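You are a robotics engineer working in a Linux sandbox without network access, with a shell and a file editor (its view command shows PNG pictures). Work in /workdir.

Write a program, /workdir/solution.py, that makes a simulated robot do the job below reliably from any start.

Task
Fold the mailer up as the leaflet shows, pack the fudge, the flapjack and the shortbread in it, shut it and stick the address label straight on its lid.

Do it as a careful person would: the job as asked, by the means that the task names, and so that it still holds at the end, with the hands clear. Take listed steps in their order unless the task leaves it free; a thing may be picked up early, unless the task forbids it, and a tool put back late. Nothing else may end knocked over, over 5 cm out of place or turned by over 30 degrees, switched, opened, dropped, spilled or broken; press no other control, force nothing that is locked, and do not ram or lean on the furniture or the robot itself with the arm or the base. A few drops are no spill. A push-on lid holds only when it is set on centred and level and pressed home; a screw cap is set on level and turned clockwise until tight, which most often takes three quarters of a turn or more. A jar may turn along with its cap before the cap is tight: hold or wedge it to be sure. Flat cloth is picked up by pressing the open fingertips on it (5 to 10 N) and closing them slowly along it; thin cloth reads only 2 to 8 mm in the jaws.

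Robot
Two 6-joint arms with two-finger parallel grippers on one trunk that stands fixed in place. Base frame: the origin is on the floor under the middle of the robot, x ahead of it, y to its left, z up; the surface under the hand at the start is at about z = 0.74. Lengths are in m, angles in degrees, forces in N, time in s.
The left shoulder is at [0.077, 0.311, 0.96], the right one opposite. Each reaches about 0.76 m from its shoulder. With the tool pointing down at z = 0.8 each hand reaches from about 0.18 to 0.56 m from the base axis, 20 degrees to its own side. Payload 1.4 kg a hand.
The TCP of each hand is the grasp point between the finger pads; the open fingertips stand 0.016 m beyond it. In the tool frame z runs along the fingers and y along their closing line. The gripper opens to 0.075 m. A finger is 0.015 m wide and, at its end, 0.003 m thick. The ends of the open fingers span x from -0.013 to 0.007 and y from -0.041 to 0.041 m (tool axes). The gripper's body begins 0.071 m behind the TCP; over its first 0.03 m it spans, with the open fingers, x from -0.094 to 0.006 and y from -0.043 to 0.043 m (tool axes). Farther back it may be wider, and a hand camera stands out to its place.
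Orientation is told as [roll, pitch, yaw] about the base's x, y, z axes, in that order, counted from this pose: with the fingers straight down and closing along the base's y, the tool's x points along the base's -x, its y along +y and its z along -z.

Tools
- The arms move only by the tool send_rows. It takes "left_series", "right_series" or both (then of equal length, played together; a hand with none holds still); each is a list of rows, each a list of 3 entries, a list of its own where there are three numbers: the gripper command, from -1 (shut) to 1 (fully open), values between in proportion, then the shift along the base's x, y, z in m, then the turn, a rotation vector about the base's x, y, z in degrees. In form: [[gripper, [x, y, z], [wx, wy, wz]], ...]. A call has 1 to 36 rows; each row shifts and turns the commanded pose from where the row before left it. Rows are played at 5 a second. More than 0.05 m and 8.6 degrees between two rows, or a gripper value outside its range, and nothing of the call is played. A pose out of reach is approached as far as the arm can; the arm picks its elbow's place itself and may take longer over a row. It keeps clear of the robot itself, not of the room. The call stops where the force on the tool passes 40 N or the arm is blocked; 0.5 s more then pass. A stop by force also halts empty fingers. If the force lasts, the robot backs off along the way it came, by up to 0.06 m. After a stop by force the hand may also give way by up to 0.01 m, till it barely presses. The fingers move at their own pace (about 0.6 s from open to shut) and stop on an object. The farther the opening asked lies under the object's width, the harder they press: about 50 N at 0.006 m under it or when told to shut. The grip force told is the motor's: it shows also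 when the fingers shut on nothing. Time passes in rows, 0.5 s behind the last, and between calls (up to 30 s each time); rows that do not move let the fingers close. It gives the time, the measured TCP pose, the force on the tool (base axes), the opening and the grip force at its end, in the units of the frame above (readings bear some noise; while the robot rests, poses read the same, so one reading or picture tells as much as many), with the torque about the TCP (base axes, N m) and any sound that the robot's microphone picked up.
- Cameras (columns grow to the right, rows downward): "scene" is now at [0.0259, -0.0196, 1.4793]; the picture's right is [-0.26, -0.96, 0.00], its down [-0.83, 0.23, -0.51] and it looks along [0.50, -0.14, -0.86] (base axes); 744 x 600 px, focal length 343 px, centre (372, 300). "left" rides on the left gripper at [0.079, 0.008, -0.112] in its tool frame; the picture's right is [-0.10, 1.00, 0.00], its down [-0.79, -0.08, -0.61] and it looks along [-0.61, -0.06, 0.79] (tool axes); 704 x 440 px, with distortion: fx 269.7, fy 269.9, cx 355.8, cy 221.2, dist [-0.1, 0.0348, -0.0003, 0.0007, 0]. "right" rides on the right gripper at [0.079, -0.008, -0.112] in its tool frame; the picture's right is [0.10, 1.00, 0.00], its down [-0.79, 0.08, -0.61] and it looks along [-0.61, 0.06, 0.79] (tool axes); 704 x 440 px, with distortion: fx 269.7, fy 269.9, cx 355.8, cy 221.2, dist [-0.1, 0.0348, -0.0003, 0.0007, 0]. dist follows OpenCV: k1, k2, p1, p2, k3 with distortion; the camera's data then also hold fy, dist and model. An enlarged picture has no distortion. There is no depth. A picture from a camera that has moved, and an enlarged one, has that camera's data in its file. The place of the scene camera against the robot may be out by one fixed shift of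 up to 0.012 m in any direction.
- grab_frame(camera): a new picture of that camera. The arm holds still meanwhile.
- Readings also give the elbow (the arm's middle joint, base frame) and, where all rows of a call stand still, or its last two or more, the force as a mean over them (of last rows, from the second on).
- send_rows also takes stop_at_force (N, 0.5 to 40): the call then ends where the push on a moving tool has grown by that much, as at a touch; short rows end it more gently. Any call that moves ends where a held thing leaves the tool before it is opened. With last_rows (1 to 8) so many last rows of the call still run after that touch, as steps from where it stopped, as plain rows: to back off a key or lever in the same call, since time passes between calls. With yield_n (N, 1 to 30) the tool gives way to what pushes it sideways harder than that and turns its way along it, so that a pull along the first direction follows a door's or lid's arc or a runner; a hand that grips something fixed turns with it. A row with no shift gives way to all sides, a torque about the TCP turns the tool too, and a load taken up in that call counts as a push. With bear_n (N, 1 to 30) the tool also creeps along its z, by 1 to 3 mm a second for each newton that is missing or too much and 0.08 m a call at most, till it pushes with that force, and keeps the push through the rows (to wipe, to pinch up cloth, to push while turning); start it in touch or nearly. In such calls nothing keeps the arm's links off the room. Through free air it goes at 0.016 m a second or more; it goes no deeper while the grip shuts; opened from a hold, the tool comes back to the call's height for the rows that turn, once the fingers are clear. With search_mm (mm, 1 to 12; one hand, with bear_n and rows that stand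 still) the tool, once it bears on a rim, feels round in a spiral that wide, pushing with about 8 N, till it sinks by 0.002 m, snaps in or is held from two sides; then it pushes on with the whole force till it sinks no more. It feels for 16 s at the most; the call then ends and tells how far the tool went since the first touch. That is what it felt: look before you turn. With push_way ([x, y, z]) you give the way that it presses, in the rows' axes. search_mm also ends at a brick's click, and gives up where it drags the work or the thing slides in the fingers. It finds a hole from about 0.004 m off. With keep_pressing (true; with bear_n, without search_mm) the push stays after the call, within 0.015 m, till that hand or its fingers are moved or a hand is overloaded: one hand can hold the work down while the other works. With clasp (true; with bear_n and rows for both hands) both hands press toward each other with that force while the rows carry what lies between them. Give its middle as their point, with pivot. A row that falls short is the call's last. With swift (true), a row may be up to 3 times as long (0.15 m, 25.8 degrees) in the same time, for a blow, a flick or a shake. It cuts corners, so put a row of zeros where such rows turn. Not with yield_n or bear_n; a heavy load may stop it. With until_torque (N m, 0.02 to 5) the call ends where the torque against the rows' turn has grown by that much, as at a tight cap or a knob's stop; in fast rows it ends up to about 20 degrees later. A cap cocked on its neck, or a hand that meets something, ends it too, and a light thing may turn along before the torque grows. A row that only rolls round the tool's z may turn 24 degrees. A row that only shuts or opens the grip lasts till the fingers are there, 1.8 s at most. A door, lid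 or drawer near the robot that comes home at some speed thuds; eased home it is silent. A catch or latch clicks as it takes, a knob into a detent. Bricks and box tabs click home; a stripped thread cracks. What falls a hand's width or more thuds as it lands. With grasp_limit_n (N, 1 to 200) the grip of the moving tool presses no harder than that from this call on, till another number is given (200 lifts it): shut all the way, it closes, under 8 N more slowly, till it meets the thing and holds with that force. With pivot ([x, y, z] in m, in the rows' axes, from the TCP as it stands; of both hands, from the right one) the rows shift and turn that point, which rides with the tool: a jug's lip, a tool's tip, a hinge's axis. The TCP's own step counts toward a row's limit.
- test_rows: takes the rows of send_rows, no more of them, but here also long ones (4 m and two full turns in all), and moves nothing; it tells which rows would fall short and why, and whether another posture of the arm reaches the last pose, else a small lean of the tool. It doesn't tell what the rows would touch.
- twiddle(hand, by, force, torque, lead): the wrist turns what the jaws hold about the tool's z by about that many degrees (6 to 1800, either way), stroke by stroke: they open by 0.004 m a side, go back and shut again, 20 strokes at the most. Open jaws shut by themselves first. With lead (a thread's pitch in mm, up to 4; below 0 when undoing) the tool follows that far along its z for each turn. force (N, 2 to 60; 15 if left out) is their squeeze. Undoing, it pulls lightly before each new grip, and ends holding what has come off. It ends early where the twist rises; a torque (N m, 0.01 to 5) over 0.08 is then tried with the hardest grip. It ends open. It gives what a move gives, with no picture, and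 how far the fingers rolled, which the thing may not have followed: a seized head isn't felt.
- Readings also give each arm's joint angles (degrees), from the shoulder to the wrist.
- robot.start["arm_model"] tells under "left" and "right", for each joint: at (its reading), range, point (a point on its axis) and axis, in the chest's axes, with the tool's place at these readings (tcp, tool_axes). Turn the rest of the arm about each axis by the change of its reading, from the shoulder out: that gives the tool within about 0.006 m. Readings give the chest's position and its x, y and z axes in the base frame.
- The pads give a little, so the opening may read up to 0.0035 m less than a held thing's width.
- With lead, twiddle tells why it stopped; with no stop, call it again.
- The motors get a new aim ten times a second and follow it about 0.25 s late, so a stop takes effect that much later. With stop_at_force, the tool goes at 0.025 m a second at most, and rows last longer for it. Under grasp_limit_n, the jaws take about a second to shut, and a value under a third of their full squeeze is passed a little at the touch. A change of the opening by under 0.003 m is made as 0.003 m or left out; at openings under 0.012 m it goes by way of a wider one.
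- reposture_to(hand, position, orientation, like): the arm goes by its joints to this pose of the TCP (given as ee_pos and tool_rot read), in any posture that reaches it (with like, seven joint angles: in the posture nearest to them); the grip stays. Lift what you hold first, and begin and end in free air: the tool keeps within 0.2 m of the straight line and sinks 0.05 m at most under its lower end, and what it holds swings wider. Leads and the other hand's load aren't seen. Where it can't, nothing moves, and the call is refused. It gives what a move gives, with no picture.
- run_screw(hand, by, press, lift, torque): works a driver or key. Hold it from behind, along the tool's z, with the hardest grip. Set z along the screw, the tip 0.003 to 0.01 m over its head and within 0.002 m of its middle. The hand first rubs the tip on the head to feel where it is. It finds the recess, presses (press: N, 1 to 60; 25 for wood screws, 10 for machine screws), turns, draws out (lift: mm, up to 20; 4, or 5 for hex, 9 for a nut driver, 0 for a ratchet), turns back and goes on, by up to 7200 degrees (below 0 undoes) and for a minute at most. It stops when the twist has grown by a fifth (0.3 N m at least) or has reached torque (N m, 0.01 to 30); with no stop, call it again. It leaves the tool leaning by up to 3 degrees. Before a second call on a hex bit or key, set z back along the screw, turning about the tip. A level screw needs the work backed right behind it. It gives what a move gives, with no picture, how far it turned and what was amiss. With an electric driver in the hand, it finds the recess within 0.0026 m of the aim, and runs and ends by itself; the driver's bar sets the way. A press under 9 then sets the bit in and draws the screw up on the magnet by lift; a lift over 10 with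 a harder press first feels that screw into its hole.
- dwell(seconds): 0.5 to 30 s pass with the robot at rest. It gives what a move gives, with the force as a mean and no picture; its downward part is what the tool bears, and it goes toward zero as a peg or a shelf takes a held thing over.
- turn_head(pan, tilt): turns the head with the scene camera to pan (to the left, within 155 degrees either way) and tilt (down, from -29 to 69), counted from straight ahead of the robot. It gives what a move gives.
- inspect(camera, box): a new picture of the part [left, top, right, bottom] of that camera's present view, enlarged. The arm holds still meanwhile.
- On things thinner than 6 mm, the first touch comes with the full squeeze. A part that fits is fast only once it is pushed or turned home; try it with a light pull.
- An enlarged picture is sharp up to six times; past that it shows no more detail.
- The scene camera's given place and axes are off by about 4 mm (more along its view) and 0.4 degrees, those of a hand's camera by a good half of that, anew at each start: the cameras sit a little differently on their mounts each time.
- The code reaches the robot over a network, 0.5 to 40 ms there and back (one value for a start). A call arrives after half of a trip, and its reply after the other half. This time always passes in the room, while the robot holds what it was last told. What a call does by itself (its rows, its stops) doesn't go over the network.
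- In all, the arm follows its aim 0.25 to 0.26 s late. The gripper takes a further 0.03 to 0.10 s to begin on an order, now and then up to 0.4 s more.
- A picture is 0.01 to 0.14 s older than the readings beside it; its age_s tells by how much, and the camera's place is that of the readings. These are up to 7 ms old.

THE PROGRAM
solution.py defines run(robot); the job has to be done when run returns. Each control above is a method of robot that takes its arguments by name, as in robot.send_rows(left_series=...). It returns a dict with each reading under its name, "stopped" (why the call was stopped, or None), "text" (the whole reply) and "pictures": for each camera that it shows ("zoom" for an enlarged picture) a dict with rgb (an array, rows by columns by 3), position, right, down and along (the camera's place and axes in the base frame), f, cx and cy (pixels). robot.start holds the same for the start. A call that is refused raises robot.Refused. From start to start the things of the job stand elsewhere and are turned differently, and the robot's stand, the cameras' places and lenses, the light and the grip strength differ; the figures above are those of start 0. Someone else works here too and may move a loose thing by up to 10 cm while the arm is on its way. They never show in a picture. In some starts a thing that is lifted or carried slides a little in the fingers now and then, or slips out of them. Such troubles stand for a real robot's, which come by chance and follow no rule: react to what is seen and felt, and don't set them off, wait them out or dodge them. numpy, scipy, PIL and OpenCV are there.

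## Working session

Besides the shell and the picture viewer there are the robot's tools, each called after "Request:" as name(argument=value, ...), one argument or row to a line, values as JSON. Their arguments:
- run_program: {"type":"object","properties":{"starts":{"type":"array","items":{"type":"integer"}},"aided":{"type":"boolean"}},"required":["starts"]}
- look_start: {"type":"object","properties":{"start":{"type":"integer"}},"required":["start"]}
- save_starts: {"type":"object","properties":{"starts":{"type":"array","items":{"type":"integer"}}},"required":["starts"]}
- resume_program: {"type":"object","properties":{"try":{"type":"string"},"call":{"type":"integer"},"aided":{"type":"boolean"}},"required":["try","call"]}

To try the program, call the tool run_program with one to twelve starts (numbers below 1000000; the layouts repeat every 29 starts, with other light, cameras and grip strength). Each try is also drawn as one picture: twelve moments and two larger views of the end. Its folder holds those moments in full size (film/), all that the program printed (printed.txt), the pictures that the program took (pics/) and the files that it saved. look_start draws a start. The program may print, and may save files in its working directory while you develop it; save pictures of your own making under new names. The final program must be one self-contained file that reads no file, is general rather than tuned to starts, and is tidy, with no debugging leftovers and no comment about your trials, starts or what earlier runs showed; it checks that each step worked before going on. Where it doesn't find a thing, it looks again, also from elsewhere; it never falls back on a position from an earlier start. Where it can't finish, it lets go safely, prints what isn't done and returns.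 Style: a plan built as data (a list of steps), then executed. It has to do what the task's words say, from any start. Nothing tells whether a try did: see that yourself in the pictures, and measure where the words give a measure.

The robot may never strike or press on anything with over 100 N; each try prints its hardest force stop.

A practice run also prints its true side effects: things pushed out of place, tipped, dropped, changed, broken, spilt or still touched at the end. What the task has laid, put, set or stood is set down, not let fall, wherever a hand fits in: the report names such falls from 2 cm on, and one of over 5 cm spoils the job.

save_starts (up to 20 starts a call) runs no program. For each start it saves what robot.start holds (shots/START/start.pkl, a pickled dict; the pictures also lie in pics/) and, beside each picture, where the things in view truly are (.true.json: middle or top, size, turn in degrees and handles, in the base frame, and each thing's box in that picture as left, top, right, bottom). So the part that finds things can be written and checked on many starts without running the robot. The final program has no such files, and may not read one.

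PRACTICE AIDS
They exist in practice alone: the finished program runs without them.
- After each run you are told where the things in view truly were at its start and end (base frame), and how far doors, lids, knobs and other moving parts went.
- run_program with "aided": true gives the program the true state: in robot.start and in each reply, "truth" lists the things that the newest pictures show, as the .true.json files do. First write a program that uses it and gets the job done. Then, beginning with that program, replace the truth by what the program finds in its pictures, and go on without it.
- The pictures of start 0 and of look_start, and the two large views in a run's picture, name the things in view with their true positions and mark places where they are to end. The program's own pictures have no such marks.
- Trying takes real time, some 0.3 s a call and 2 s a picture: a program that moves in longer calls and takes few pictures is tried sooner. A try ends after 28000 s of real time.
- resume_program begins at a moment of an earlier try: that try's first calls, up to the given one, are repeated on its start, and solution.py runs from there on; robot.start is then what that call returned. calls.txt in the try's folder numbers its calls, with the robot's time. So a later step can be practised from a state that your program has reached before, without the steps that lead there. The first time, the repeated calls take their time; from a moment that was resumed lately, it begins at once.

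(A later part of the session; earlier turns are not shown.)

```bash
cd /workdir && sed -n 1,420p src/d_job.py
```

```text
# ---------------------------------------------------------------- the job
WORK_X = 368
WALL = 68.7
LID, FLAP = 131, 249.4
LID_TOP, LABEL_X = 70, 20
ENTRY = 110                 # the flap's angle as its edge passes the front wall
DROOP = 33                  # the label's slope as it is brought over the lid
CARRY = 42                  # the fingers' height with a sweet, just clear of the other sweets
LID_GUESSES = [dict(lid=lid, flap=flap) for lid, flap in ((90., 88.), (75., 90.), (70., 55.), (58., 60.), (46., 66.), (35., 52.))]
FRONT_GUESSES = [dict(front=angle) for angle in (0., 18., 33., 48.)]
SOLE = V(.7, 0, 18.5)       # on the level of the fingers' lowest corner, under the middle of a sweet that is held at 30 degrees


def finger(hand, width):
    """The tip of the finger that faces the lid, when the hand stands over the front wall with its camera outward."""
    return V(-2, -SIDE[hand] * (width / 2 + 1.5), 16)


class Job(Rig):
    def survey(self):
        """Finds the mailer, learns the arms' errors on it, and notes what stands round it."""
        self.park()
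        self.take(self.robot.turn_head(pan=0, tilt=60))
        self.find_blank(ez=10, wx=.4, wy=.4)
        self.calibrate()
        self.stand_aside(*SIDE)
        sweets, label = [self.locate_sweet(name) for name in TINTS], self.locate_label()
        self.blocks = [Block(sweet.middle, sweet.way, size) for sweet in sweets for size in (V(120, 88, BOARD), SWEET + BOARD * Z)]
        self.blocks.append(Block(label.middle + 38 * label.way, label.way, FEEDER))
        self.park()

    def recover(self):
        """Lets go of everything, and finds out how the mailer lies."""
        for hand in list(self.grips):
            with suppress(Trouble):
                self.release_front(hand)
        if self.holds_sweet():
            with suppress(Trouble):
                self.move({'left': [self.now('left', SOLE).moved((CARD - self.now('left', SOLE).point[2]) * Z)]}, step=10, stop_at_force=15)
        self.withdraw()
        if self.rolled:
            self.look()
        elif self.blocks:
            self.look([{}] + FRONT_GUESSES + [dict(front=65.)], front=6, back=8, bearL=10, bearR=10)

    def locate_sweet(self, name):
        return self.search(name, 'left', lambda view, centre, radius: find_sweet(view, name, centre, radius, TABLE + BOARD), V(440, 270), 360)

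    def locate_label(self):
        return self.search('label', 'right', lambda view, centre, radius: find_label(view, centre, radius, TABLE + FEEDER[2]), V(410, -400), 280)

    # ------------------------------------------------------------ the front and back walls
    def front_pinch(self, hand, x, lean, tilt, width, press=17, jaws=None):
        """One fingertip in the front crease, with the jaws that wide."""
        s = SIDE[hand]
        R = spin(X, -tilt) @ spin(Y, s * lean) @ axes(-Z, s * X)
        return Aim(V(s * x, FRONT + 1.5, CARD), R, width if jaws is None else jaws, finger(hand, width) + 7 * X, -press * Z)

    def best_pinch(self):
        """The hand, the place along the front wall and the least lean that reach it well; and how well they do."""
        def ease(style):
            return self.ease(style[0], [self.front_pinch(*style, -2, OPEN).moved(-6 * Y), self.front_pinch(*style, -2, OPEN, 0).moved(70 * Z),
                                        self.front_pinch(*style, 50, 64)])

        style = max(((hand, x, lean) for lean in (15, 25) for x in (40, -40, 70, -70) for hand in SIDE), key=lambda style: min(ease(style), 6))
        return style, ease(style)

    def drag(self, y):
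        """Drags the flat mailer toward the working place under two fingertips."""
        hand = 'left' if self.box['y'] > 0 else 'right'
        on = Aim(V(SIDE[hand] * 30, -20, CARD), spin(Y, SIDE[hand] * 25) @ axes(-Z, SIDE[hand] * X), OPEN, TIP + 7 * X)
        by = np.clip(V(WORK_X + 35 - self.box['x'], y - self.box['y'], 0), -50, 50) @ self.frame.R
        pull = 5 * unit(by) - 14 * Z
        self.move({hand: [on.moved(70 * Z), on.moved(15 * Z)]})
        self.move({hand: [on, on._replace(force=-7 * Z), on._replace(force=-14 * Z), on._replace(force=pull), on.moved(by, force=pull)]}, step=10, rest=1)
        self.move({hand: [on.moved(by, force=-7 * Z), on.moved(by), on.moved(by + 80 * Z)]})
        self.park(hand)

    def work_lane(self):
        """The y at which the flat mailer can be drawn near and swung up."""
        return self.lane(WORK_X, -70, [(243 * s, y, z) for s in (1, -1) for y, z in ((-120, 0), (-90, 0), (70, 0), (95, 50))] + [(-258, -10, 16)])

    def hover_over_front(self):
        """Brings a hand over the front wall of the flat mailer. Gives how it is to pinch it."""
        for _ in range(6):
            share = self.find_blank()
            expected, (style, ease) = self.frame, self.best_pinch()
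            if ease < 2:
                self.drag(self.work_lane())
                continue
            self.move({style[0]: [self.front_pinch(*style, -2, OPEN, 0).moved(up * Z) for up in (100, 55)]}, rest=1)
            if self.look() > .8 * share and norm(self.frame.origin - expected.origin) < 8 and self.frame.R[0] @ expected.R[0] > cos(4):
                return style
            self.park(style[0])
        raise Trouble('no hand has got over the front wall')

    def tip_front(self, style, dip):
        """Pinches the front wall from its crease to its edge, with the outer finger dipped, and tips it up by one stroke."""
        hand, front = style[0], self.box['front']

        def pinch(*how, **more):
            return self.front_pinch(*style, *how, **more)

        self.forget_trim(hand)
        self.move({hand: [pinch(-2, OPEN, 0).moved(14 * Z)]})
        self.settle(hand)
        self.move({hand: [pinch(-dip, OPEN, press) for press in (0, 6, 12, 17)]}, step=7, rest=1)
        self.move({hand: [pinch(-dip, WALL * cos(front) + 1, jaws=44)]}, rest=5, grasp_limit_n=14)
        span = self.arm[hand].width
        for tilt, rest in ((12, 10), (17, 10), (23, 8), (30, 5), (50, 1)) if front < 10 else ((50, 1),):      # a flat crease is given time to yield
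            self.move({hand: [pinch(tilt, span, jaws=44)]}, turn=4.5, rest=rest)
            if front < 28 and self.arm[hand].width < 52:
                break
        else:
            self.box['front'] = 21 + .6 * front
        back = .7 * tilt
        self.move({hand: [pinch(back, span, 12, 44), pinch(back, OPEN, 12), pinch(back, OPEN, 8), pinch(back / 3, OPEN, 3),
                          pinch(-2, OPEN, 0).moved(55 * Z)]}, rest=1)

    def raise_front(self):
        """Tips the front wall up till it can be taken by its faces."""
        style = self.hover_over_front()
        for dip in (3, 4, 3, 5, 2, 4, 3, 3):
            self.look_down(style[0], [{}] + FRONT_GUESSES, front=6)
            if self.box['front'] > 38:
                break
            self.tip_front(style, dip if self.box['front'] < 10 else 2)
        self.move({style[0]: [self.aim(style[0]).moved(50 * Z)]})
        if self.box['front'] < 34:
            raise Trouble('the front wall does not come up')

    def draw_in(self):
        """Draws the mailer by its front wall to the working place, and squares it there."""
        if self.box['front'] < 34:
            self.raise_front()
        y = self.work_lane()

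        def ease(style):
            aims = [self.wall_pinch(*style, OPEN, 5), self.wall_pinch(*style, 0), self.wall_pinch(*style, OPEN, 5).moved(70 * Z)]
            return min(self.ease(style[0], aims), self.ease(style[0], aims, frame_at(WORK_X, y)))

        styles = [(hand, x, 10, lean) for hand in (self.nearer_hand(y), *SIDE) for lean in (25, 35, 45) for x in (70, 40, -40, -70)]
        style = max(styles, key=lambda style: min(ease(style), 3))
        self.park(OTHER[style[0]])
        self.grip_front(*style)
        self.slide(style[0], x=WORK_X, y=y, yaw=-90)
        if style != styles[0]:
            self.free_front()

    def wall_pinch(self, hand, x, z, lean, width, gap=0):
        """Fingers astride the upright front wall, with the one inside at a gap from it."""
        s = SIDE[hand]
        return Aim(V(s * x, FRONT + 3 + gap, z), spin(X, -3) @ spin(Y, s * lean) @ axes(-Z, s * X), width, finger(hand, max(width, CARD)))

    def grip_front(self, hand, x, z, lean):
        """Sets one fingertip in the front crease and closes the other on the wall, which stands it upright."""
        def pinch(*how):
            return self.wall_pinch(hand, x, z, lean, *how)

        wide = 30 if self.rolled else OPEN
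        self.forget_trim(hand)
        self.move({hand: [pinch(wide, 5).moved((130 - z) * Z), pinch(wide, 5).moved((80 - z) * Z)]})
        self.move({hand: [pinch(wide, 5)] + [pinch(width) for width in np.arange(wide - 12, 8, -7)] + [pinch(0)]}, step=25, rest=2, grasp_limit_n=200)
        self.box['front'] = 93.
        self.attach(hand, 'front')
        self.box['front'] = 90.
        self.check_card('the front wall', hand)
        self.move({hand: [self.carry(hand)]})

    def release_front(self, hand):
        """Opens the outer finger only, so that the wall springs back without moving the mailer, and lifts the hand."""
        inner = self.aim(hand).about(finger(hand, CARD))._replace(force=np.zeros(3))
        self.box['front'] = (46., 84., 89.)[len(self.rolled)]
        del self.grips[hand]
        widths = np.arange(13, 30 if self.rolled else OPEN, 8)
        self.move({hand: [inner.moved(min(width / 8, 5) * Y, width=width, at=finger(hand, width)) for width in widths]}, rest=1)
        self.move({hand: [self.aim(hand).moved(V(SIDE[hand] * 20, 0, 105 - inner.point[2]))]})

    def hold_front(self, hand, lean=32):
        """Has that hand hold the front wall, unless it does so firmly already."""
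        if hand not in self.grips or self.arm[hand].squeeze < 25:
            self.free_front()
            self.look(front=5, back=10, lid=3)
            self.grip_front(hand, *((50, 40, 40) if self.rolled else (70, 10, lean)))

    def free_front(self):
        for hand in list(self.grips):
            self.release_front(hand)
        self.park()

    def let_go(self, hand, back):
        """Opens the jaws and draws them off along the fingers."""
        free = self.aim(hand)._replace(width=30, force=np.zeros(3))
        self.move({hand: [free]}, rest=1)
        self.move({hand: [free.moved(-back * free.R[:, 2])]})

    def slide(self, hand, **place):
        """Draws the mailer over the table by the wall in that hand."""
        start, end = (V(box['x'], box['y'], box['yaw']) for box in (self.box, dict(self.box, **place)))
        path = [self.carry(hand, x=x, y=y, yaw=yaw).moved(8 * Z) for x, y, yaw in (start, self.waypoint(start, end), end)]
        self.move({hand: path + [self.carry(hand, **place)]}, step=25, turn=4, rest=1)
        self.box.update(place)
        self.shift((self.now(hand).point - self.aim(hand).point) * V(1, 1, 0))

    @staticmethod
    def nearer_hand(y):
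        return 'left' if y > 8 else 'right'

    def fold_back(self):
        """Pins the back wall to the table, and swings the base over it by the front wall."""
        hand = next(iter(self.grips), self.nearer_hand(self.box['y']))
        other, s = OTHER[hand], SIDE[hand]
        if self.box['back'] > 45:
            return
        self.hold_front(hand, 25)
        self.slide(hand, x=308, yaw=-90)

        def swing(up, wall, across, along):
            force = across * V(0, sin(up), cos(up)) + along * V(0, cos(up), -sin(up))
            return self.carry(hand, pitch=-up, front=wall - up).moved(2 * BACK * V(0, 1 - cos(up), sin(up)), force=force)

        pin = Aim(V(-s * 70, BACK + 56, CARD), spin(X, -12) @ spin(Y, -s * 25) @ axes(-Z, -s * X))
        self.move({other: [pin.moved(V(-s * 25, -10, 80)), pin.moved(15 * Z)]})
        self.move({other: [pin, pin._replace(force=-14 * Z)]}, step=8, rest=1)
        self.move({hand: [swing(up, 90 + up / 8, 2 + up / 30, 1) for up in (15, 30, 45, 60, 75, 93)]}, step=20, rest=1)
        self.insist(hand, Y, slacken=False)
        self.move({hand: [swing(93, 101, self.aim(hand).force[1], 12)]}, rest=1)
        self.insist(hand, Y, most=4, slacken=False)
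        across = self.aim(hand).force[1] - 12 * cos(93)
        self.move({other: [pin, pin.moved(V(-s * 20, 10, 30)), pin.moved(V(-s * 120, 10, 130))]})
        self.move({hand: [swing(up, 102, across, along) for up, along in ((102, 10), (115, 7), (128, 5), (140, 5))]}, step=20, rest=1)
        self.wait(10)
        back = (125, 2.5, 3), (105, 1.5, 3), (85, 0, 2), (60, 0, 0), (40, 0, 0), (20, 0, 0), (6, 0, 0)
        self.move({hand: [swing(up, 90 + up / 12, across, along) for up, across, along in back]}, step=20, rest=1)
        self.box['back'] = 65.
        self.slide(hand, x=WORK_X + 7)
        self.park(other)
        self.look([dict(back=back) for back in (65., 45., 20.)], back=6, lid=3, front=3, bearL=5, bearR=5)
        if self.box['back'] < 45:
            raise Trouble('the back wall has not stayed up')

    def set_back(self):
        """Bends the back wall nearly flat onto the base by its ear, so that it stays upright afterwards."""
        hand, other, s, ear = 'left', 'right', -1, 'bearL'
        grip = Aim(V(s * 130, BACK + 44, CARD / 2), axes(V(-s * cos(55), -sin(55), 0), Y))

        def bend(wall, kink=0, force=0):
            return self.on(ear, grip, back=wall, **{ear: -kink}).about(TIP - 20 * Z)._replace(force=-force * Z)

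        self.hold_front(other)
        self.slide(other, x=WORK_X + 7, y=self.lane(WORK_X + 7, self.box['y'], [(s * 268, y, 42) for y in (-20, 10, 40)]), yaw=-90)
        astride = bend(self.box['back'] + 7, -self.box[ear])._replace(width=40)
        self.move({hand: [astride.moved(V(s * 90, 0, 70)), astride.moved(-45 * astride.R[:, 2])]})
        self.settle(hand)
        self.move({hand: [astride, astride._replace(width=0)]}, step=15, rest=1, grasp_limit_n=200)
        self.check_card('the back ear', hand)
        self.release_front(other)
        self.park(other)
        arc = (80, 0, 4), (100, 0, 6), (120, 0, 8), (138, 14, 12), (147, 34, 16), (155, 54, 19)
        self.move({hand: [bend(*each) for each in arc]}, turn=5, rest=1)
        self.wait(12)
        self.move({hand: [bend(wall, kink, force / 2) for wall, kink, force in arc[-2:1:-1]] + [bend(105), bend(90)]}, turn=5, rest=1)
        self.let_go(hand, 60)
        self.move({hand: [self.aim(hand).moved(V(s * 90, -20, 40))]})
        self.park()
        self.box.update(front=42., **{ear: -20.})
        self.look([dict(back=back) for back in (90., 75.)], back=6, lid=3, front=8, bearL=8, bearR=8)
        if self.box['back'] < 78:
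            raise Trouble('the back wall does not stand upright')

    # ------------------------------------------------------------ the side walls
    def fold_ears(self, hand):
        """Brings that side of the mailer where the hand has room, and turns its two ears in."""
        s, side, other = SIDE[hand], 'LR'[SIDE[hand] > 0], OTHER[hand]
        self.hold_front(other)
        reach = [(s * x, y, z) for x, z in ((256, 16), (322, 60)) for y in (-40, 0, 30)]
        self.slide(other, x=380, y=self.lane(380, 0 if s > 0 else self.box['y'], reach), yaw=-90)
        self.look(back=5, lid=3, **{'bear' + side: 10})
        self.fold_ear(hand, 'back')
        if s < 0:
            self.draw_back_up(hand)
        self.fold_ear(hand, 'front')
        self.park(hand)
        self.look(back=5, lid=3, **{'bear' + side: 10, 'fear' + side: 10})

    def fold_ear(self, hand, wall):
        """Pushes an ear well past square with the shut fingers."""
        s = SIDE[hand]
        name = wall[0] + 'ear' + 'LR'[s > 0]

        def push(angle, off=5, force=0):
            face = self.on(name, Aim(V(s * 140, (BACK + 32) * (1 if wall == 'back' else -1), -off), np.eye(3), force=force * Z), **{name: angle})
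            if wall == 'front':
                return face._replace(R=spin(Y, s * 38) @ axes(-Z, s * X))
            return face._replace(R=spin(Z, -s * .4 * angle) @ spin(Y, s * 42) @ axes(-Z, -Y))

        first = int(min(self.box[name], 0))
        start = push(first, 22)
        self.move({hand: [start.moved(V(s * 70, 0, 90)), start.moved(V(s * 30, 0, 30)), start]})
        self.move({hand: [push(angle, force=.5 + angle / 100) for angle in np.linspace(first, 144 if wall == 'back' else 134, 13)]}, rest=1)
        self.wait(4)
        self.move({hand: [push(angle, off) for angle, off in ((130, 5), (110, 8), (90, 14), (80, 24))]})
        self.move({hand: [self.aim(hand).moved(V(s * 50, -30 * (wall == 'back'), 70))]})
        self.box[name] = 80.

    def draw_back_up(self, hand):
        """Draws the back wall upright by its folded ear."""
        grip = Aim(V(SIDE[hand] * 97, BACK + 31, 33), axes(V(0, -cos(46), -sin(46)), Z))
        astride = self.on('back', grip, back=78).moved(SIDE[hand] * 4 * X, width=42)
        self.move({hand: [astride.moved(-70 * astride.R[:, 2]), astride]})
        self.move({hand: [self.on('back', grip, back=78)]}, rest=2, grasp_limit_n=200)
        self.move({hand: [self.on('back', grip, back=angle) for angle in (84, 96)]}, turn=4, rest=2)
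        self.move({hand: [self.on('back', grip, back=88)]})
        self.let_go(hand, 70)

    @staticmethod
    def over_side(hand, x, z, lean, width=0, inward=0, down=0, finger=-1):
        """The hand across its side wall, with the inner (-1) or outer (1) fingertip that far out and up."""
        s = SIDE[hand]
        R = spin(X, 15) @ spin(Y, s * lean) @ axes(-Z, -Y)
        at = V(-2, np.sign(R[0, 1]) * s * finger * (width / 2 + 1.5 * (finger < 0)), 16)
        return Aim(V(s * x, -20, z), R, width, at, V(-s * inward, 0, -down))

    def roll_side(self, hand):
        """Lifts a side wall and rolls it over the ears, with one finger on each of its halves."""
        s, side, other = SIDE[hand], 'LR'[SIDE[hand] > 0], OTHER[hand]
        halves = [name + side for name in ('outer', 'top', 'inner')]

        def tip(*how):
            return self.over_side(hand, *how)

        def astride(z, width, inward, down, lean, x=101):
            return self.over_side(hand, x, z, lean, width, inward, down, 1)

        def braced(force):
            return [self.carry(other)._replace(force=s * force * X)]

        if hand in self.rolled:
            return
        self.hold_front(other)
        if self.box[halves[0]]:
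            self.look([dict(zip(halves, angles)) for angles in ((0., 0., 0.), (25., 25., 15.), (45., 48., 45.))], **dict.fromkeys(halves, 10))
        flat = self.box[halves[0]] < 25
        self.box.update(dict.fromkeys(halves, 45.))
        if flat:
            self.move({other: [self.carry(other, roll=-s * 10).moved((98 * sin(10) + 2) * Z)], hand: [tip(262, 110, 28)]})
            self.move({hand: [tip(259, 24, 28), tip(240, 17, 34), tip(225, 16, 42)]}, step=20)
            self.move({hand: [tip(217, 52, 48)], other: [self.carry(other)]}, step=15)
            path = [tip(185, 80, 48, 20, 1, -1), tip(140, 98, 40, 50, 2.5, -.5), tip(92, 108, 25, 70, 4, 0), tip(68, 100, 18, 70, 5, 3)]
        else:
            self.move({hand: [astride(z, OPEN, 0, 0, 55, 195) for z in (110, 32)]})
            path = [astride(32, OPEN, 1, 0, 55, 140), astride(40, OPEN, 3, 0, 50, 106), astride(52, OPEN, 4, 3, 30, 106)]
        self.move({hand: path + [tip(52, 84, 14, 66, 5, 6), tip(50, 68, 12, 62, 4, 7)], other: braced(2)}, step=12, rest=1)
        self.move({hand: [astride(54, 46, 8, 8, 8), astride(42, 40, 8, 10, 3)], other: braced(4)}, step=6, rest=1)
        self.move({hand: [astride(28, 34, 8, 10, 2), astride(16, 32, 8, 7, 2)]}, step=6, rest=1)
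        self.latch(hand)
        self.rolled.append(hand)
        self.box.update(dict.fromkeys(halves + ['fear' + side, 'bear' + side], 90.), back=89.)
        self.move({hand: [self.aim(hand)._replace(width=22)]}, rest=2, grasp_limit_n=200)
        self.let_go(hand, 80)

    def latch(self, hand):
        """Squeezes the rolled wall, and slides down it with a light grip, which draws its tabs into the slots."""
        def astride(z, width, inward, down):
            return self.over_side(hand, 101, z, 0, width, inward, down, 1)

        shut, clicks = astride(18, 9, 0, 0)._replace(width=0), self.clicks
        for grip in (13, 17, 10, 13):
            self.insist(hand, -Z, 4, 6, False)
            self.move({hand: [astride(16, 20, 6, 3), shut], OTHER[hand]: [self.carry(OTHER[hand])]}, step=6, rest=4, grasp_limit_n=200)
            if self.arm[hand].width < 7:
                raise Trouble('the side wall is not in the jaws')
            if self.arm[hand].width < 11:
                self.move({hand: [shut]}, rest=3, grasp_limit_n=grip)
                for force in (10, 18, 24, 30):
                    if self.clicks < clicks + 2 and self.now(hand).point[2] > 8:
                        self.move({hand: [shut._replace(force=-force * Z)]}, rest=2)
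                self.move({hand: [shut.moved((self.now(hand).point - shut.point) * Z, force=-3 * Z)]}, rest=1)
            if self.clicks > clicks:
                return
            self.move({hand: [astride(16, 26, 6, 3)]}, rest=2, grasp_limit_n=200)
        raise Trouble('the tabs have not clicked into their slots')

    def seat_side(self, hand):
        """Presses a side wall home by its ridge."""
        s = SIDE[hand]
        ridge = Aim(V(s * 93, -12, 71), spin(Y, s * 10) @ axes(-Z, s * X), 40)
        self.move({hand: [ridge.moved(V(s * 10, -10, 28)), ridge.moved(12 * Z)]})
        self.move({hand: [ridge._replace(force=-force * Z) for force in (0, 7, 14, 20)]}, step=8, rest=3)
        self.move({hand: [ridge, ridge.moved(V(s * 10, -10, 40))]})
        self.park(hand)
        if self.clicks < 2 * len(self.rolled):
            raise Trouble('one tab has not clicked into its slot')

    # ------------------------------------------------------------ packing
    def bring_to_sweets(self):
        self.hold_front('left')
        nearest = min(block.middle[1] for block in self.blocks[:-1])
        self.slide('left', x=380, y=self.lane(380, np.clip(nearest - 280, -60, 40)), yaw=-90)
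        self.free_front()
        self.look(back=2, lid=8, flap=5)

    def astride_sweet(self, sweet):
        """An aim astride a sweet that leans along it, as it must to fit in the mailer later; None if it is out of reach."""
        way = sweet.way * np.sign(sweet.way[1])
        for lean in (0, 4, -4, 8, -8):
            for end in (1, -1):
                R = spin(way, -lean) @ axes(-Z * cos(30) - end * way * sin(30), end * way)
                aim = self.frame.into(Aim(sweet.middle, R, 72, SOLE))
                if self.ease('left', [aim.moved(-20 * Z), aim.moved(75 * Z)]) > 1.5:
                    return aim

    def draw_near(self, sweet):
        """Hooks a sweet that lies too far off and draws it toward the robot."""
        out = unit(cross(sweet.way, Z) * np.sign(sweet.way[1]))
        hook = self.frame.into(Aim(sweet.middle + 38 * out, axes(out * sin(42) - Z * cos(42), -out), 0, TIP + 7 * X))
        by = -80 * out @ self.frame.R
        self.move({'left': [hook.moved(by + 90 * Z), hook.moved(30 * Z)]})
        self.settle('left')
```

```bash
cd /workdir && sed -n 420,820p src/d_job.py
```

```text
        self.settle('left')
        self.move({'left': [hook, hook.moved(by), hook.moved(by * .85 + 25 * Z), hook.moved(by + 110 * Z)]}, step=12)
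        self.stand_aside('left')

    def pick(self, name):
        """Takes a sweet by its long sides. Gives how high above its foot the fingers hold it."""
        hand, sweet = 'left', self.locate_sweet(name)
        for _ in range(4):
            grip = self.astride_sweet(sweet)
            if not grip:
                self.draw_near(sweet)
                sweet = self.locate_sweet(name)
                continue
            self.move({hand: [grip.moved(90 * Z), grip.moved(60 * Z)]}, rest=1)
            expected, sweet = sweet, find_sweet(self.hand_view(hand), name, sweet.middle, 170, TABLE + BOARD)
            if not sweet:
                raise Trouble(f'the {name} is not under the hand')
            grip = self.astride_sweet(sweet)
            if grip and norm(sweet.middle - expected.middle) < 12 and abs(sweet.way @ expected.way) > cos(10):
                break
        else:
            raise Trouble(f'the hand has not got over the {name}')
        self.move({hand: [grip.moved(22 * Z)]})
        self.settle(hand)
        self.move({hand: [grip, grip.moved(-22 * Z)]}, step=10, rest=1)
        floor = self.now(hand).point[2]
        if floor > BOARD + 9:
            raise Trouble(f'the fingers have not got past the {name}')
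        grip = grip.moved((floor + 5 - grip.point[2]) * Z)
        self.move({hand: [grip.moved(4 * Z), grip]})
        self.move({hand: [grip._replace(width=0)]}, rest=3, grasp_limit_n=12)
        height = self.now(hand).point[2] - floor
        self.check_held(name)
        self.move({hand: [grip.moved((CARRY - grip.point[2]) * Z, width=0)]})
        self.check_held(name)
        return height

    def holds_sweet(self):
        arm = self.arm['left']
        return not arm.aim.width and abs(arm.width - SWEET[1]) < 7 and arm.squeeze > 3

    def check_held(self, name):
        if not self.holds_sweet() or self.arm['left'].squeeze < 9:
            raise Trouble(f'the {name} is not firmly in the jaws')

    def packed(self, name):
        return share_inside(self.zoom(self.frame.origin, 190), name, self.frame) > .3

    def pack(self, name, x):
        """Lays a sweet in the mailer, that far from its middle. The last one goes between the others, which the fingers cannot pass."""
        hand = 'left'
        self.stand_aside(hand)
        if self.packed(name):
            return
        height = self.pick(name)
        inside = Aim(V(x, 3, CARD + height if x else CARD + SWEET[2] + 3), axes(V(0, sin(30), -cos(30)), -Y), 0, SOLE)
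        beside = max((inside._replace(point=V(-225, y, CARRY)) for y in range(-20, 70, 10)), key=lambda aim: min(self.ease(hand, [aim]), 8))
        self.move({hand: [beside]})
        self.check_held(name)
        self.look(lid=8)
        low, high, over = (inside._replace(point=point) for point in (V(-195, 0, CARRY + 12), V(-160, -8, 94), V(x, -5, 98)))
        self.move({hand: [low, high, over, over, inside.moved(25 * Z)]}, step=45)
        if self.holds_sweet():
            self.settle(hand)
            self.move({hand: [inside.moved(-2 * Z)]}, step=10, rest=1)
            self.move({hand: [inside._replace(width=55)]}, rest=2)
            self.move({hand: [inside.moved(25 * Z, width=55)]}, step=12)
        self.leave_box()
        if not self.packed(name):
            raise Trouble(f'the {name} is not in the mailer')

    def spread(self):
        """Parts the first two sweets with the opening jaws."""
        hand = 'left'
        inside = Aim(V(0, 13, CARD + 3), axes(V(0, sin(38), -cos(38)), -Y), 0, TIP + 7 * X)
        self.move({hand: [inside.moved(V(-150, -40, 110)), inside.moved(V(0, -20, 100)), inside.moved(28 * Z)]}, rest=1)
        self.settle(hand)
        self.move({hand: [inside]}, step=10, rest=1, grasp_limit_n=200)
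        self.move({hand: [inside._replace(width=width) for width in (12, 22, 32, 40, 46)]}, rest=1)
        self.move({hand: [inside.moved(25 * Z, width=42)]}, step=12)
        self.leave_box()

    def leave_box(self):
        now = self.aim('left')
        above = now.moved(V(0, -15, 105 - now.point[2]))
        self.move({'left': [above, above.moved(V(-170, -20, 20))]})

    # ------------------------------------------------------------ shutting
    def bring_to_hands(self):
        self.hold_front('right')
        self.slide('right', x=450, y=self.lane(450, -25), yaw=-90)
        self.free_front()

    def fold_flap(self, hand='right'):
        """Takes the tuck flap by its faces and tips it past square, bearing down on the lid so that the mailer stays put."""
        self.look(lid=8, flap=5)
        s, upright = SIDE[hand], 90 - self.box['back']

        def hold(angle, lid=0, width=0, force=0):
            grip = Aim(V(s * 22, FLAP + 44, CARD / 2), axes(V(-s * sin(33), -cos(33), 0), s * X), width)
            return self.on('flap', grip, lid=upright + lid, flap=angle)._replace(force=-force * Z)

        astride = hold(16, self.box['lid'] - upright, 50).moved(12 * Y)
        self.move({hand: [astride.moved(V(s * 70, -50, 70)), astride.moved(-45 * astride.R[:, 2])]})
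        self.settle(hand)
        self.move({hand: [astride, astride.moved(-6 * Y, width=28), hold(12, 4)]}, step=12, rest=2, grasp_limit_n=200)
        self.check_card('the tuck flap', hand)
        self.move({hand: [hold(35, 0, 0, 3), hold(60, -3, 0, 5), hold(80, -6, 0, 5), hold(98, -10, 0, 5)]}, turn=5, rest=1)
        self.wait(6)
        self.move({hand: [hold(78, -4, 0, 3), hold(56), hold(56, 0, 24), hold(56, 0, 24)]})
        free = self.aim(hand)
        self.move({hand: [free.moved(-35 * free.R[:, 2]), free.moved(V(s * 120, -40, 50))]})
        self.box.update(lid=upright + 2, flap=53.)
        self.park()

    def wing_grip(self, hand, angle, lid=0, width=0):
        s = SIDE[hand]
        wing = 'wing' + 'LR'[s > 0]
        aim = Aim(V(s * 127, LID + 78, CARD / 2), axes(V(-s * cos(37), -sin(37), 0), -Y), width, force=angle / 60 * Z * (width == 0))
        return self.on(wing, aim, **{wing: angle, 'lid': 90 - self.box['back'] + lid})

    def leave_wing(self, hand):
        s, free = SIDE[hand], self.aim(hand)._replace(width=13, force=np.zeros(3))
        clear = free.moved(-34 * free.R[:, 2] + s * 3 * X)
        self.move({hand: [free]}, rest=2)
        self.move({hand: [clear]}, step=15)
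        self.move({hand: [clear.moved(V(s * 90, 10, 60), R=spin(Z, s * 45) @ spin(X, -30) @ clear.R)]})

    def lid_point(self, panel, reach, lid, flap=0):
        """A point on the outside of the lid or its flap, that far beyond the crease between them."""
        return self.on(panel, Aim(V(8, FLAP + reach, 0), np.eye(3)), lid=lid, flap=flap).point

    @staticmethod
    def bracket(point, tilt, width, ahead, down, finger=1):
        """The right hand with its front (1) or back (-1) fingertip at that point."""
        return Aim(point, spin(X, tilt) @ spin(Y, 20) @ axes(-Z, X), width, V(-2, finger * width / 2, 18), V(0, ahead, -down))

    def tuck_wings(self):
        """Turns both wings in at once, so that the mailer itself is not turned, and leads the lid down till they are inside."""
        def both(*steps):
            return {hand: [self.wing_grip(hand, *step) for step in steps] for hand in SIDE}

        def bear(lid, down=0):
            return self.bracket(self.lid_point('flap', 12, lid, 52 + 2 * down), 0, 30, 0, down)

        self.look(lid=8, flap=12)
        astride = both((8, self.box['lid'] + self.box['back'] - 90, 44))
        self.move({hand: [aim.moved(-back * aim.R[:, 2]) for back in (90, 50)] for hand, (aim,) in astride.items()})
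        self.settle(*SIDE)
        self.move({hand: [aim, aim._replace(width=0)] for hand, (aim,) in astride.items()}, step=15, rest=2, grasp_limit_n=200)
        self.check_card('a wing', *SIDE)
        self.move(both((25,), (45,), (65,), (80,), (93,)), turn=5, rest=1)
        self.move(both((93, 12), (92, 24), (91, 33)), step=6, turn=4, rest=1)
        self.box.update(wingL=89., wingR=89., lid=31.)
        self.leave_wing('right')
        self.look(lid=4, flap=8)
        above = bear(self.box['lid'])
        self.move({'right': [above.moved(V(150, -20, 50)), above.moved(V(0, -10, 40)), above.moved(12 * Z)]})
        self.settle('right')
        self.move({'right': [above, bear(32, 2.5)]}, step=6, rest=1)
        self.leave_wing('left')
        for each in (35, 4), (42, 4), (50, 3):
            self.move({'right': [bear(*each)]}, step=5, rest=1)
        self.insist('right', -Z, 3, 4)
        self.wait(3)
        self.move({'right': [bear(40), bear(36).moved(25 * Z), bear(36).moved(V(150, -20, 50))]}, step=25)
        self.box['lid'] = 36.

    def pin_mailer(self, hand):
        """Bears on the ridge of that hand's side wall, so that the mailer does not slide."""
        s = SIDE[hand]
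        for x in (93, 89, 98):
            ridge = Aim(V(s * x, -5, 72), spin(Y, s * 27) @ axes(-Z, -Y))
            self.move({hand: [ridge.moved(V(s * 50, 0, 60)), ridge.moved(V(s * 4, 0, 14))]})
            self.settle(hand)
            self.move({hand: [ridge._replace(force=-force * Z) for force in (0, 7, 14)]}, step=8, rest=1)
            if self.now(hand).point[2] > 65:
                return
        raise Trouble('the fingers slip off the ridge')

    def unpin_mailer(self, hand):
        off = self.aim(hand)._replace(force=np.zeros(3))
        self.move({hand: [off, off.moved(V(SIDE[hand] * 15, 0, 20)), off.moved(V(SIDE[hand] * 90, 0, 70))]})

    def lift_lid(self):
        """Lifts a lid that has come down with its flap outside, by a fingertip under that flap."""
        def under(lid, flap, by):
            return self.label_grip(0, 0, 30, 35).moved(self.lid_point('flap', 62, lid, flap) + V(25, *by))

        lid, flap = self.box['lid'], self.box['flap']
        self.move({'right': [under(lid, flap, (-25, 60)), under(lid, flap, (-22, -30))]})
        self.move({'right': [under(lid, flap, (18, -30))]}, step=12)
        self.move({'right': [under(angle, 48, (20, -10))._replace(force=2 * Z) for angle in np.linspace(lid, 42, 5)]}, step=10, rest=1)
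        self.wait(4)
        self.move({'right': [under(52, 50, (20, -25)), under(52, 50, (-40, -25)), under(52, 50, (-40, 50))]}, step=15)
        self.park('right')
        self.box['lid'] = 46.

    def bracketed(self):
        """The lid's and the flap's angle, by where the right hand's two fingertips lie on them."""
        front, back = (self.now('right', V(-2, side * self.arm['right'].width / 2, 18)).point - V(0, BACK, LID_TOP) for side in (1, -1))
        lid = atan(-back[1], back[2])
        flap = front + 1.5 * Y - (FLAP - LID) * V(0, -sin(lid), cos(lid))
        return lid, atan(-flap[1], flap[2]) % 360 - lid

    def tuck_flap(self):
        """Folds the flap with one fingertip, and with the other on the lid lowers the flap's edge behind the front wall."""
        hand = 'right'

        def fold(lid, flap, ahead=0, down=0, reach=42):
            return self.bracket(self.lid_point('flap', reach, lid, flap), max(lid - 46, -3), 60, ahead, down)

        def press(lid, tilt, width, down):
            return self.bracket(self.lid_point('lid', -58, lid), tilt, width, 0, down, -1)

        self.look(LID_GUESSES[2:], lid=6, flap=8)
        self.pin_mailer('left')
        if self.box['lid'] > 57:
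            self.lift_lid()
            self.look(LID_GUESSES[2:], lid=6, flap=8)
        lid, flap = self.box['lid'] - 2, self.box['flap'] + 3
        above = fold(lid, flap)
        self.move({hand: [above.moved(45 * Z), above.moved(14 * Z)]})
        self.settle(hand)
        self.move({hand: [above]}, step=6)
        for each in ((lid + 50) / 2, 68, 0, 2), (49, 82, 1.2, 2.5), (51, 96, 2.6, 2.8), (52, 106, 3.3, 2.8):
            self.move({hand: [fold(*each)]}, step=5, rest=1)
        goal, ahead, down = 52, 3.3, 2.8
        for _ in range(14):         # folded less the flap lands on the wall, and folded more it wedges in the jaws
            lid, flap = self.bracketed()
            if lid > 63:
                break
            if flap > 106 or goal > 60:
                down = down + 1 if goal > lid + 3 else max(down, 3.5)
                ahead -= 1.2 if goal == 52 else .4
                goal = min(goal + 5, 69)
            ahead = np.clip(ahead + np.clip((ENTRY - flap) / 5, -1.5, 1), -1, 8)
            self.move({hand: [fold(goal, ENTRY, ahead, min(down, 9))]}, step=5, rest=1)
        if lid < 61:
            raise Trouble('the flap does not go in behind the front wall')
        for each in (69, 16, 68, 4), (73, 9, 75, 5), (80, 3, 75, 7):
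            self.move({hand: [press(*each)]}, step=5, turn=4, rest=1)
        self.unpin_mailer('left')
        self.move({hand: [press(92, 0, 75, 10)]}, step=5, turn=4, rest=1)
        self.wait(10)
        light = self.aim(hand)._replace(force=np.zeros(3))
        self.move({hand: [light, light.moved(70 * Z)]}, step=15)
        self.park()
        if self.look(LID_GUESSES, lid=4, flap=4) < .6 or self.box['lid'] < 86 or self.box['flap'] < 80:
            raise Trouble('the lid has not stayed shut')
        self.box.update(lid=91., flap=88.)

    # ------------------------------------------------------------ the label
    @staticmethod
    def label_grip(y, z, pitch, slant, width=0):
        """An aim for the tip of the right hand's lower finger, in the frame of a label that lies level."""
        R = spin(X, -pitch) @ axes(V(-sin(slant), cos(slant), 0), -X)
        return Aim(V(0, y, z), R, width, V(-2, -np.sign(R[2, 1]) * width / 2, 16))

    def peel_label(self):
        """Pinches the label's overhang and peels it off the feeder. Gives the slant at which the fingers hold it."""
        hand, top = 'right', FEEDER[2]
        self.stand_aside(hand)
        label = self.locate_label()
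        for _ in range(3):
            feeder = frame_at(*label.middle[:2], atan(label.way[1], label.way[0]) - 90)
            style = max(((45, 15), (45, 10), (55, 15), (45, 20), (58, 20), (45, 5), (58, 27)), key=lambda style: min(5, self.ease(
                hand, [self.label_grip(y, top + z, *style, 36) for y, z in ((-68, -17), (-70, 40), (-30, 0), (-12, 70))], feeder)))
            self.move({hand: [self.label_grip(-70, top + z, *style, 36) for z in (70, 20)]}, feeder, rest=1)
            expected, label = label, find_label(self.hand_view(hand), label.middle, 170, TABLE + top)
            if not label:
                raise Trouble('the label is not ahead of the hand')
            if norm(label.middle - expected.middle) < 12 and label.way @ expected.way > cos(8):
                break
            self.move({hand: [self.label_grip(-70, top + 70, *style, 36)]}, feeder)
        feeder = frame_at(*label.middle[:2], atan(label.way[1], label.way[0]) - 90)
        self.move({hand: [self.label_grip(-68, top - 17, *style, 36)]}, feeder)
        self.settle(hand)
        self.move({hand: [self.label_grip(-32, top - 17, *style, 36)]}, feeder, step=12, rest=1)
        self.settle(hand)
        self.move({hand: [self.label_grip(-30, top, *style, 36)]}, feeder, step=6, rest=1)
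        self.move({hand: [self.label_grip(-30, top, *style, width) for width in (30, 24, 18, 12, 0)]}, feeder, rest=2, grasp_limit_n=200)
        self.move({hand: [self.label_grip(y, top + z, *style) for y, z in ((-22, 22), (-12, 48), (-12, 70))]}, feeder, step=6, rest=1)
        self.move({hand: [self.label_grip(-12, top + 100, *style)]}, feeder)
        return style[1]

    @staticmethod
    def on_label(x, y, down=0, along=0):
        """The left hand's shut fingertips on the lid, that far from the label's middle."""
        return Aim(V(LABEL_X + x, y, LID_TOP), spin(X, 12) @ spin(Y, -45) @ axes(-Z, -Y), force=V(0, along, -down))

    def label_on_lid(self):
        """The label as it lies on the lid, in the mailer's frame; None if it is not there."""
        self.look(lid=2)
        middle = self.frame.out(self.on_label(0, 0)).point
        label = find_label(self.zoom(middle, 130), middle, 110, middle[2])
        return label and label._replace(middle=(label.middle - self.frame.origin) @ self.frame.R, way=label.way @ self.frame.R)

    def label_in_jaws(self):
        """How far the held label lies aside of the fingertip, and by how much it is turned."""
        tip = self.arm['right'].now().point
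        line = hanging_label(self.zoom(tip, 130), tip, self.frame.R, DROOP)
        if not line and self.arm['right'].width < .15:
            raise Trouble('the label is not in the jaws')
        return line or (0, 0)

    def stick_label(self):
        """Lays the label on the lid from its far end on, and pins it while the fingers slide out."""
        if self.label_on_lid():
            return
        slant, pin = self.peel_label(), self.on_label(-12, 30)
        free, aside, turned = 68, 0, 0

        def hold(rise, width=0, back=0):
            aim = self.label_grip(45 - np.sqrt(free ** 2 - min(rise, free * sin(DROOP)) ** 2) - back, LID_TOP + rise, 30, slant, width)
            return aim._replace(point=spin(Z, -turned) @ aim.point + (LABEL_X - aside) * X, R=spin(Z, -turned) @ aim.R)

        self.look(lid=2)
        self.move({'right': [hold(100), hold(60)]}, rest=1)
        aside, turned = self.label_in_jaws()
        self.move({'right': [hold(54)]})
        self.settle('right')
        self.move({'right': [hold(rise) for rise in (free * sin(DROOP), 28, 18, 6)]}, step=6, rest=1)
        self.move({'left': [pin.moved(V(-108, 0, 110)), pin.moved(40 * Z), pin.moved(12 * Z)]})
        self.move({'left': [pin, pin._replace(force=-5 * Z)]}, step=6, rest=2)
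        self.move({'right': [hold(6, 20)]}, rest=2)
        self.move({'right': [hold(6, 20, 45)]}, step=6, rest=1)
        self.move({'right': [hold(6, 20, 45).moved(V(60, -10, 70))], 'left': [pin._replace(force=-5 * Z)]})
        self.move({'left': [pin, pin.moved(70 * Z)]}, step=15)
        self.park()
        if not self.label_on_lid():
            raise Trouble('the label is not on the lid')

    def rub_label(self):
        """Rubs the label down in three strokes, while the other hand keeps the mailer in place."""
        label = self.label_on_lid()
        aside, ahead = np.clip(label.middle[:2] - V(LABEL_X, 0), -12, 12) if label else (0, 0)
        self.pin_mailer('right')
        self.move({'left': [self.on_label(-120, 38).moved(110 * Z), self.on_label(0, 38).moved(40 * Z)]})
        for x in (0, -20, 20):
            stroke = [self.on_label(aside + x, ahead + y, *push) for y, *push in ((38, 0), (38, 5), (38, 5), (34, 5, -2), (-40, 5, -2), (-40, 5), (-40, 0))]
            self.move({'left': [stroke[0].moved(12 * Z)]})
            self.move({'left': stroke + [stroke[-1].moved(14 * Z)]}, step=10)
        self.move({'left': [self.aim('left').moved(V(-40, 0, 60))]})
        self.unpin_mailer('right')
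        self.park()
        label = self.label_on_lid()
        if not label:
            raise Trouble('the label is not on the lid')
        print(f'The label lies {abs(atan(*label.way[:2])):.1f} degrees off straight.')


PLAN = (
    ('find the mailer and the things round it', Job.survey),
    ('raise the front wall', Job.raise_front),
    ('draw the mailer near', Job.draw_in),
    ('raise the back wall', Job.fold_back),
    ('crease the back wall', Job.set_back),
    ('turn in the left ears', Job.fold_ears, 'left'),
    ('roll in the left wall', Job.roll_side, 'left'),
    ('press the left wall home', Job.seat_side, 'left'),
    ('turn in the right ears', Job.fold_ears, 'right'),
    ('roll in the right wall', Job.roll_side, 'right'),
    ('press the right wall home', Job.seat_side, 'right'),
    ('bring the mailer to the sweets', Job.bring_to_sweets),
    ('pack the fudge', Job.pack, 'fudge', 35),
    ('pack the flapjack', Job.pack, 'flapjack', -35),
    ('make room between them', Job.spread),
    ('pack the shortbread', Job.pack, 'shortbread', 0),
    ('bring the mailer between the hands', Job.bring_to_hands),
    ('fold the tuck flap', Job.fold_flap),
    ('tuck in the wings', Job.tuck_wings),
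    ('tuck in the flap and shut the lid', Job.tuck_flap),
    ('stick the label on', Job.stick_label),
    ('rub the label down', Job.rub_label),
)
TRIES = 4


def attempt(job, what, step, *details):
    """Carries out a step; after trouble the hands let go and it is begun anew."""
    for _ in range(TRIES):
        try:
            step(job, *details)
            return True
        except (Trouble, job.robot.Refused) as trouble:
            print(f'Trying to {what}: {trouble}.')
            job.recover()
    return False


def run(robot):
    job = Job(robot)
    for k, step in enumerate(PLAN):
        if not attempt(job, *step):
            print('Not done:', '; '.join(what for what, *_ in PLAN[k:]))
            return
    print('The mailer is folded, packed, shut and labelled.')
```

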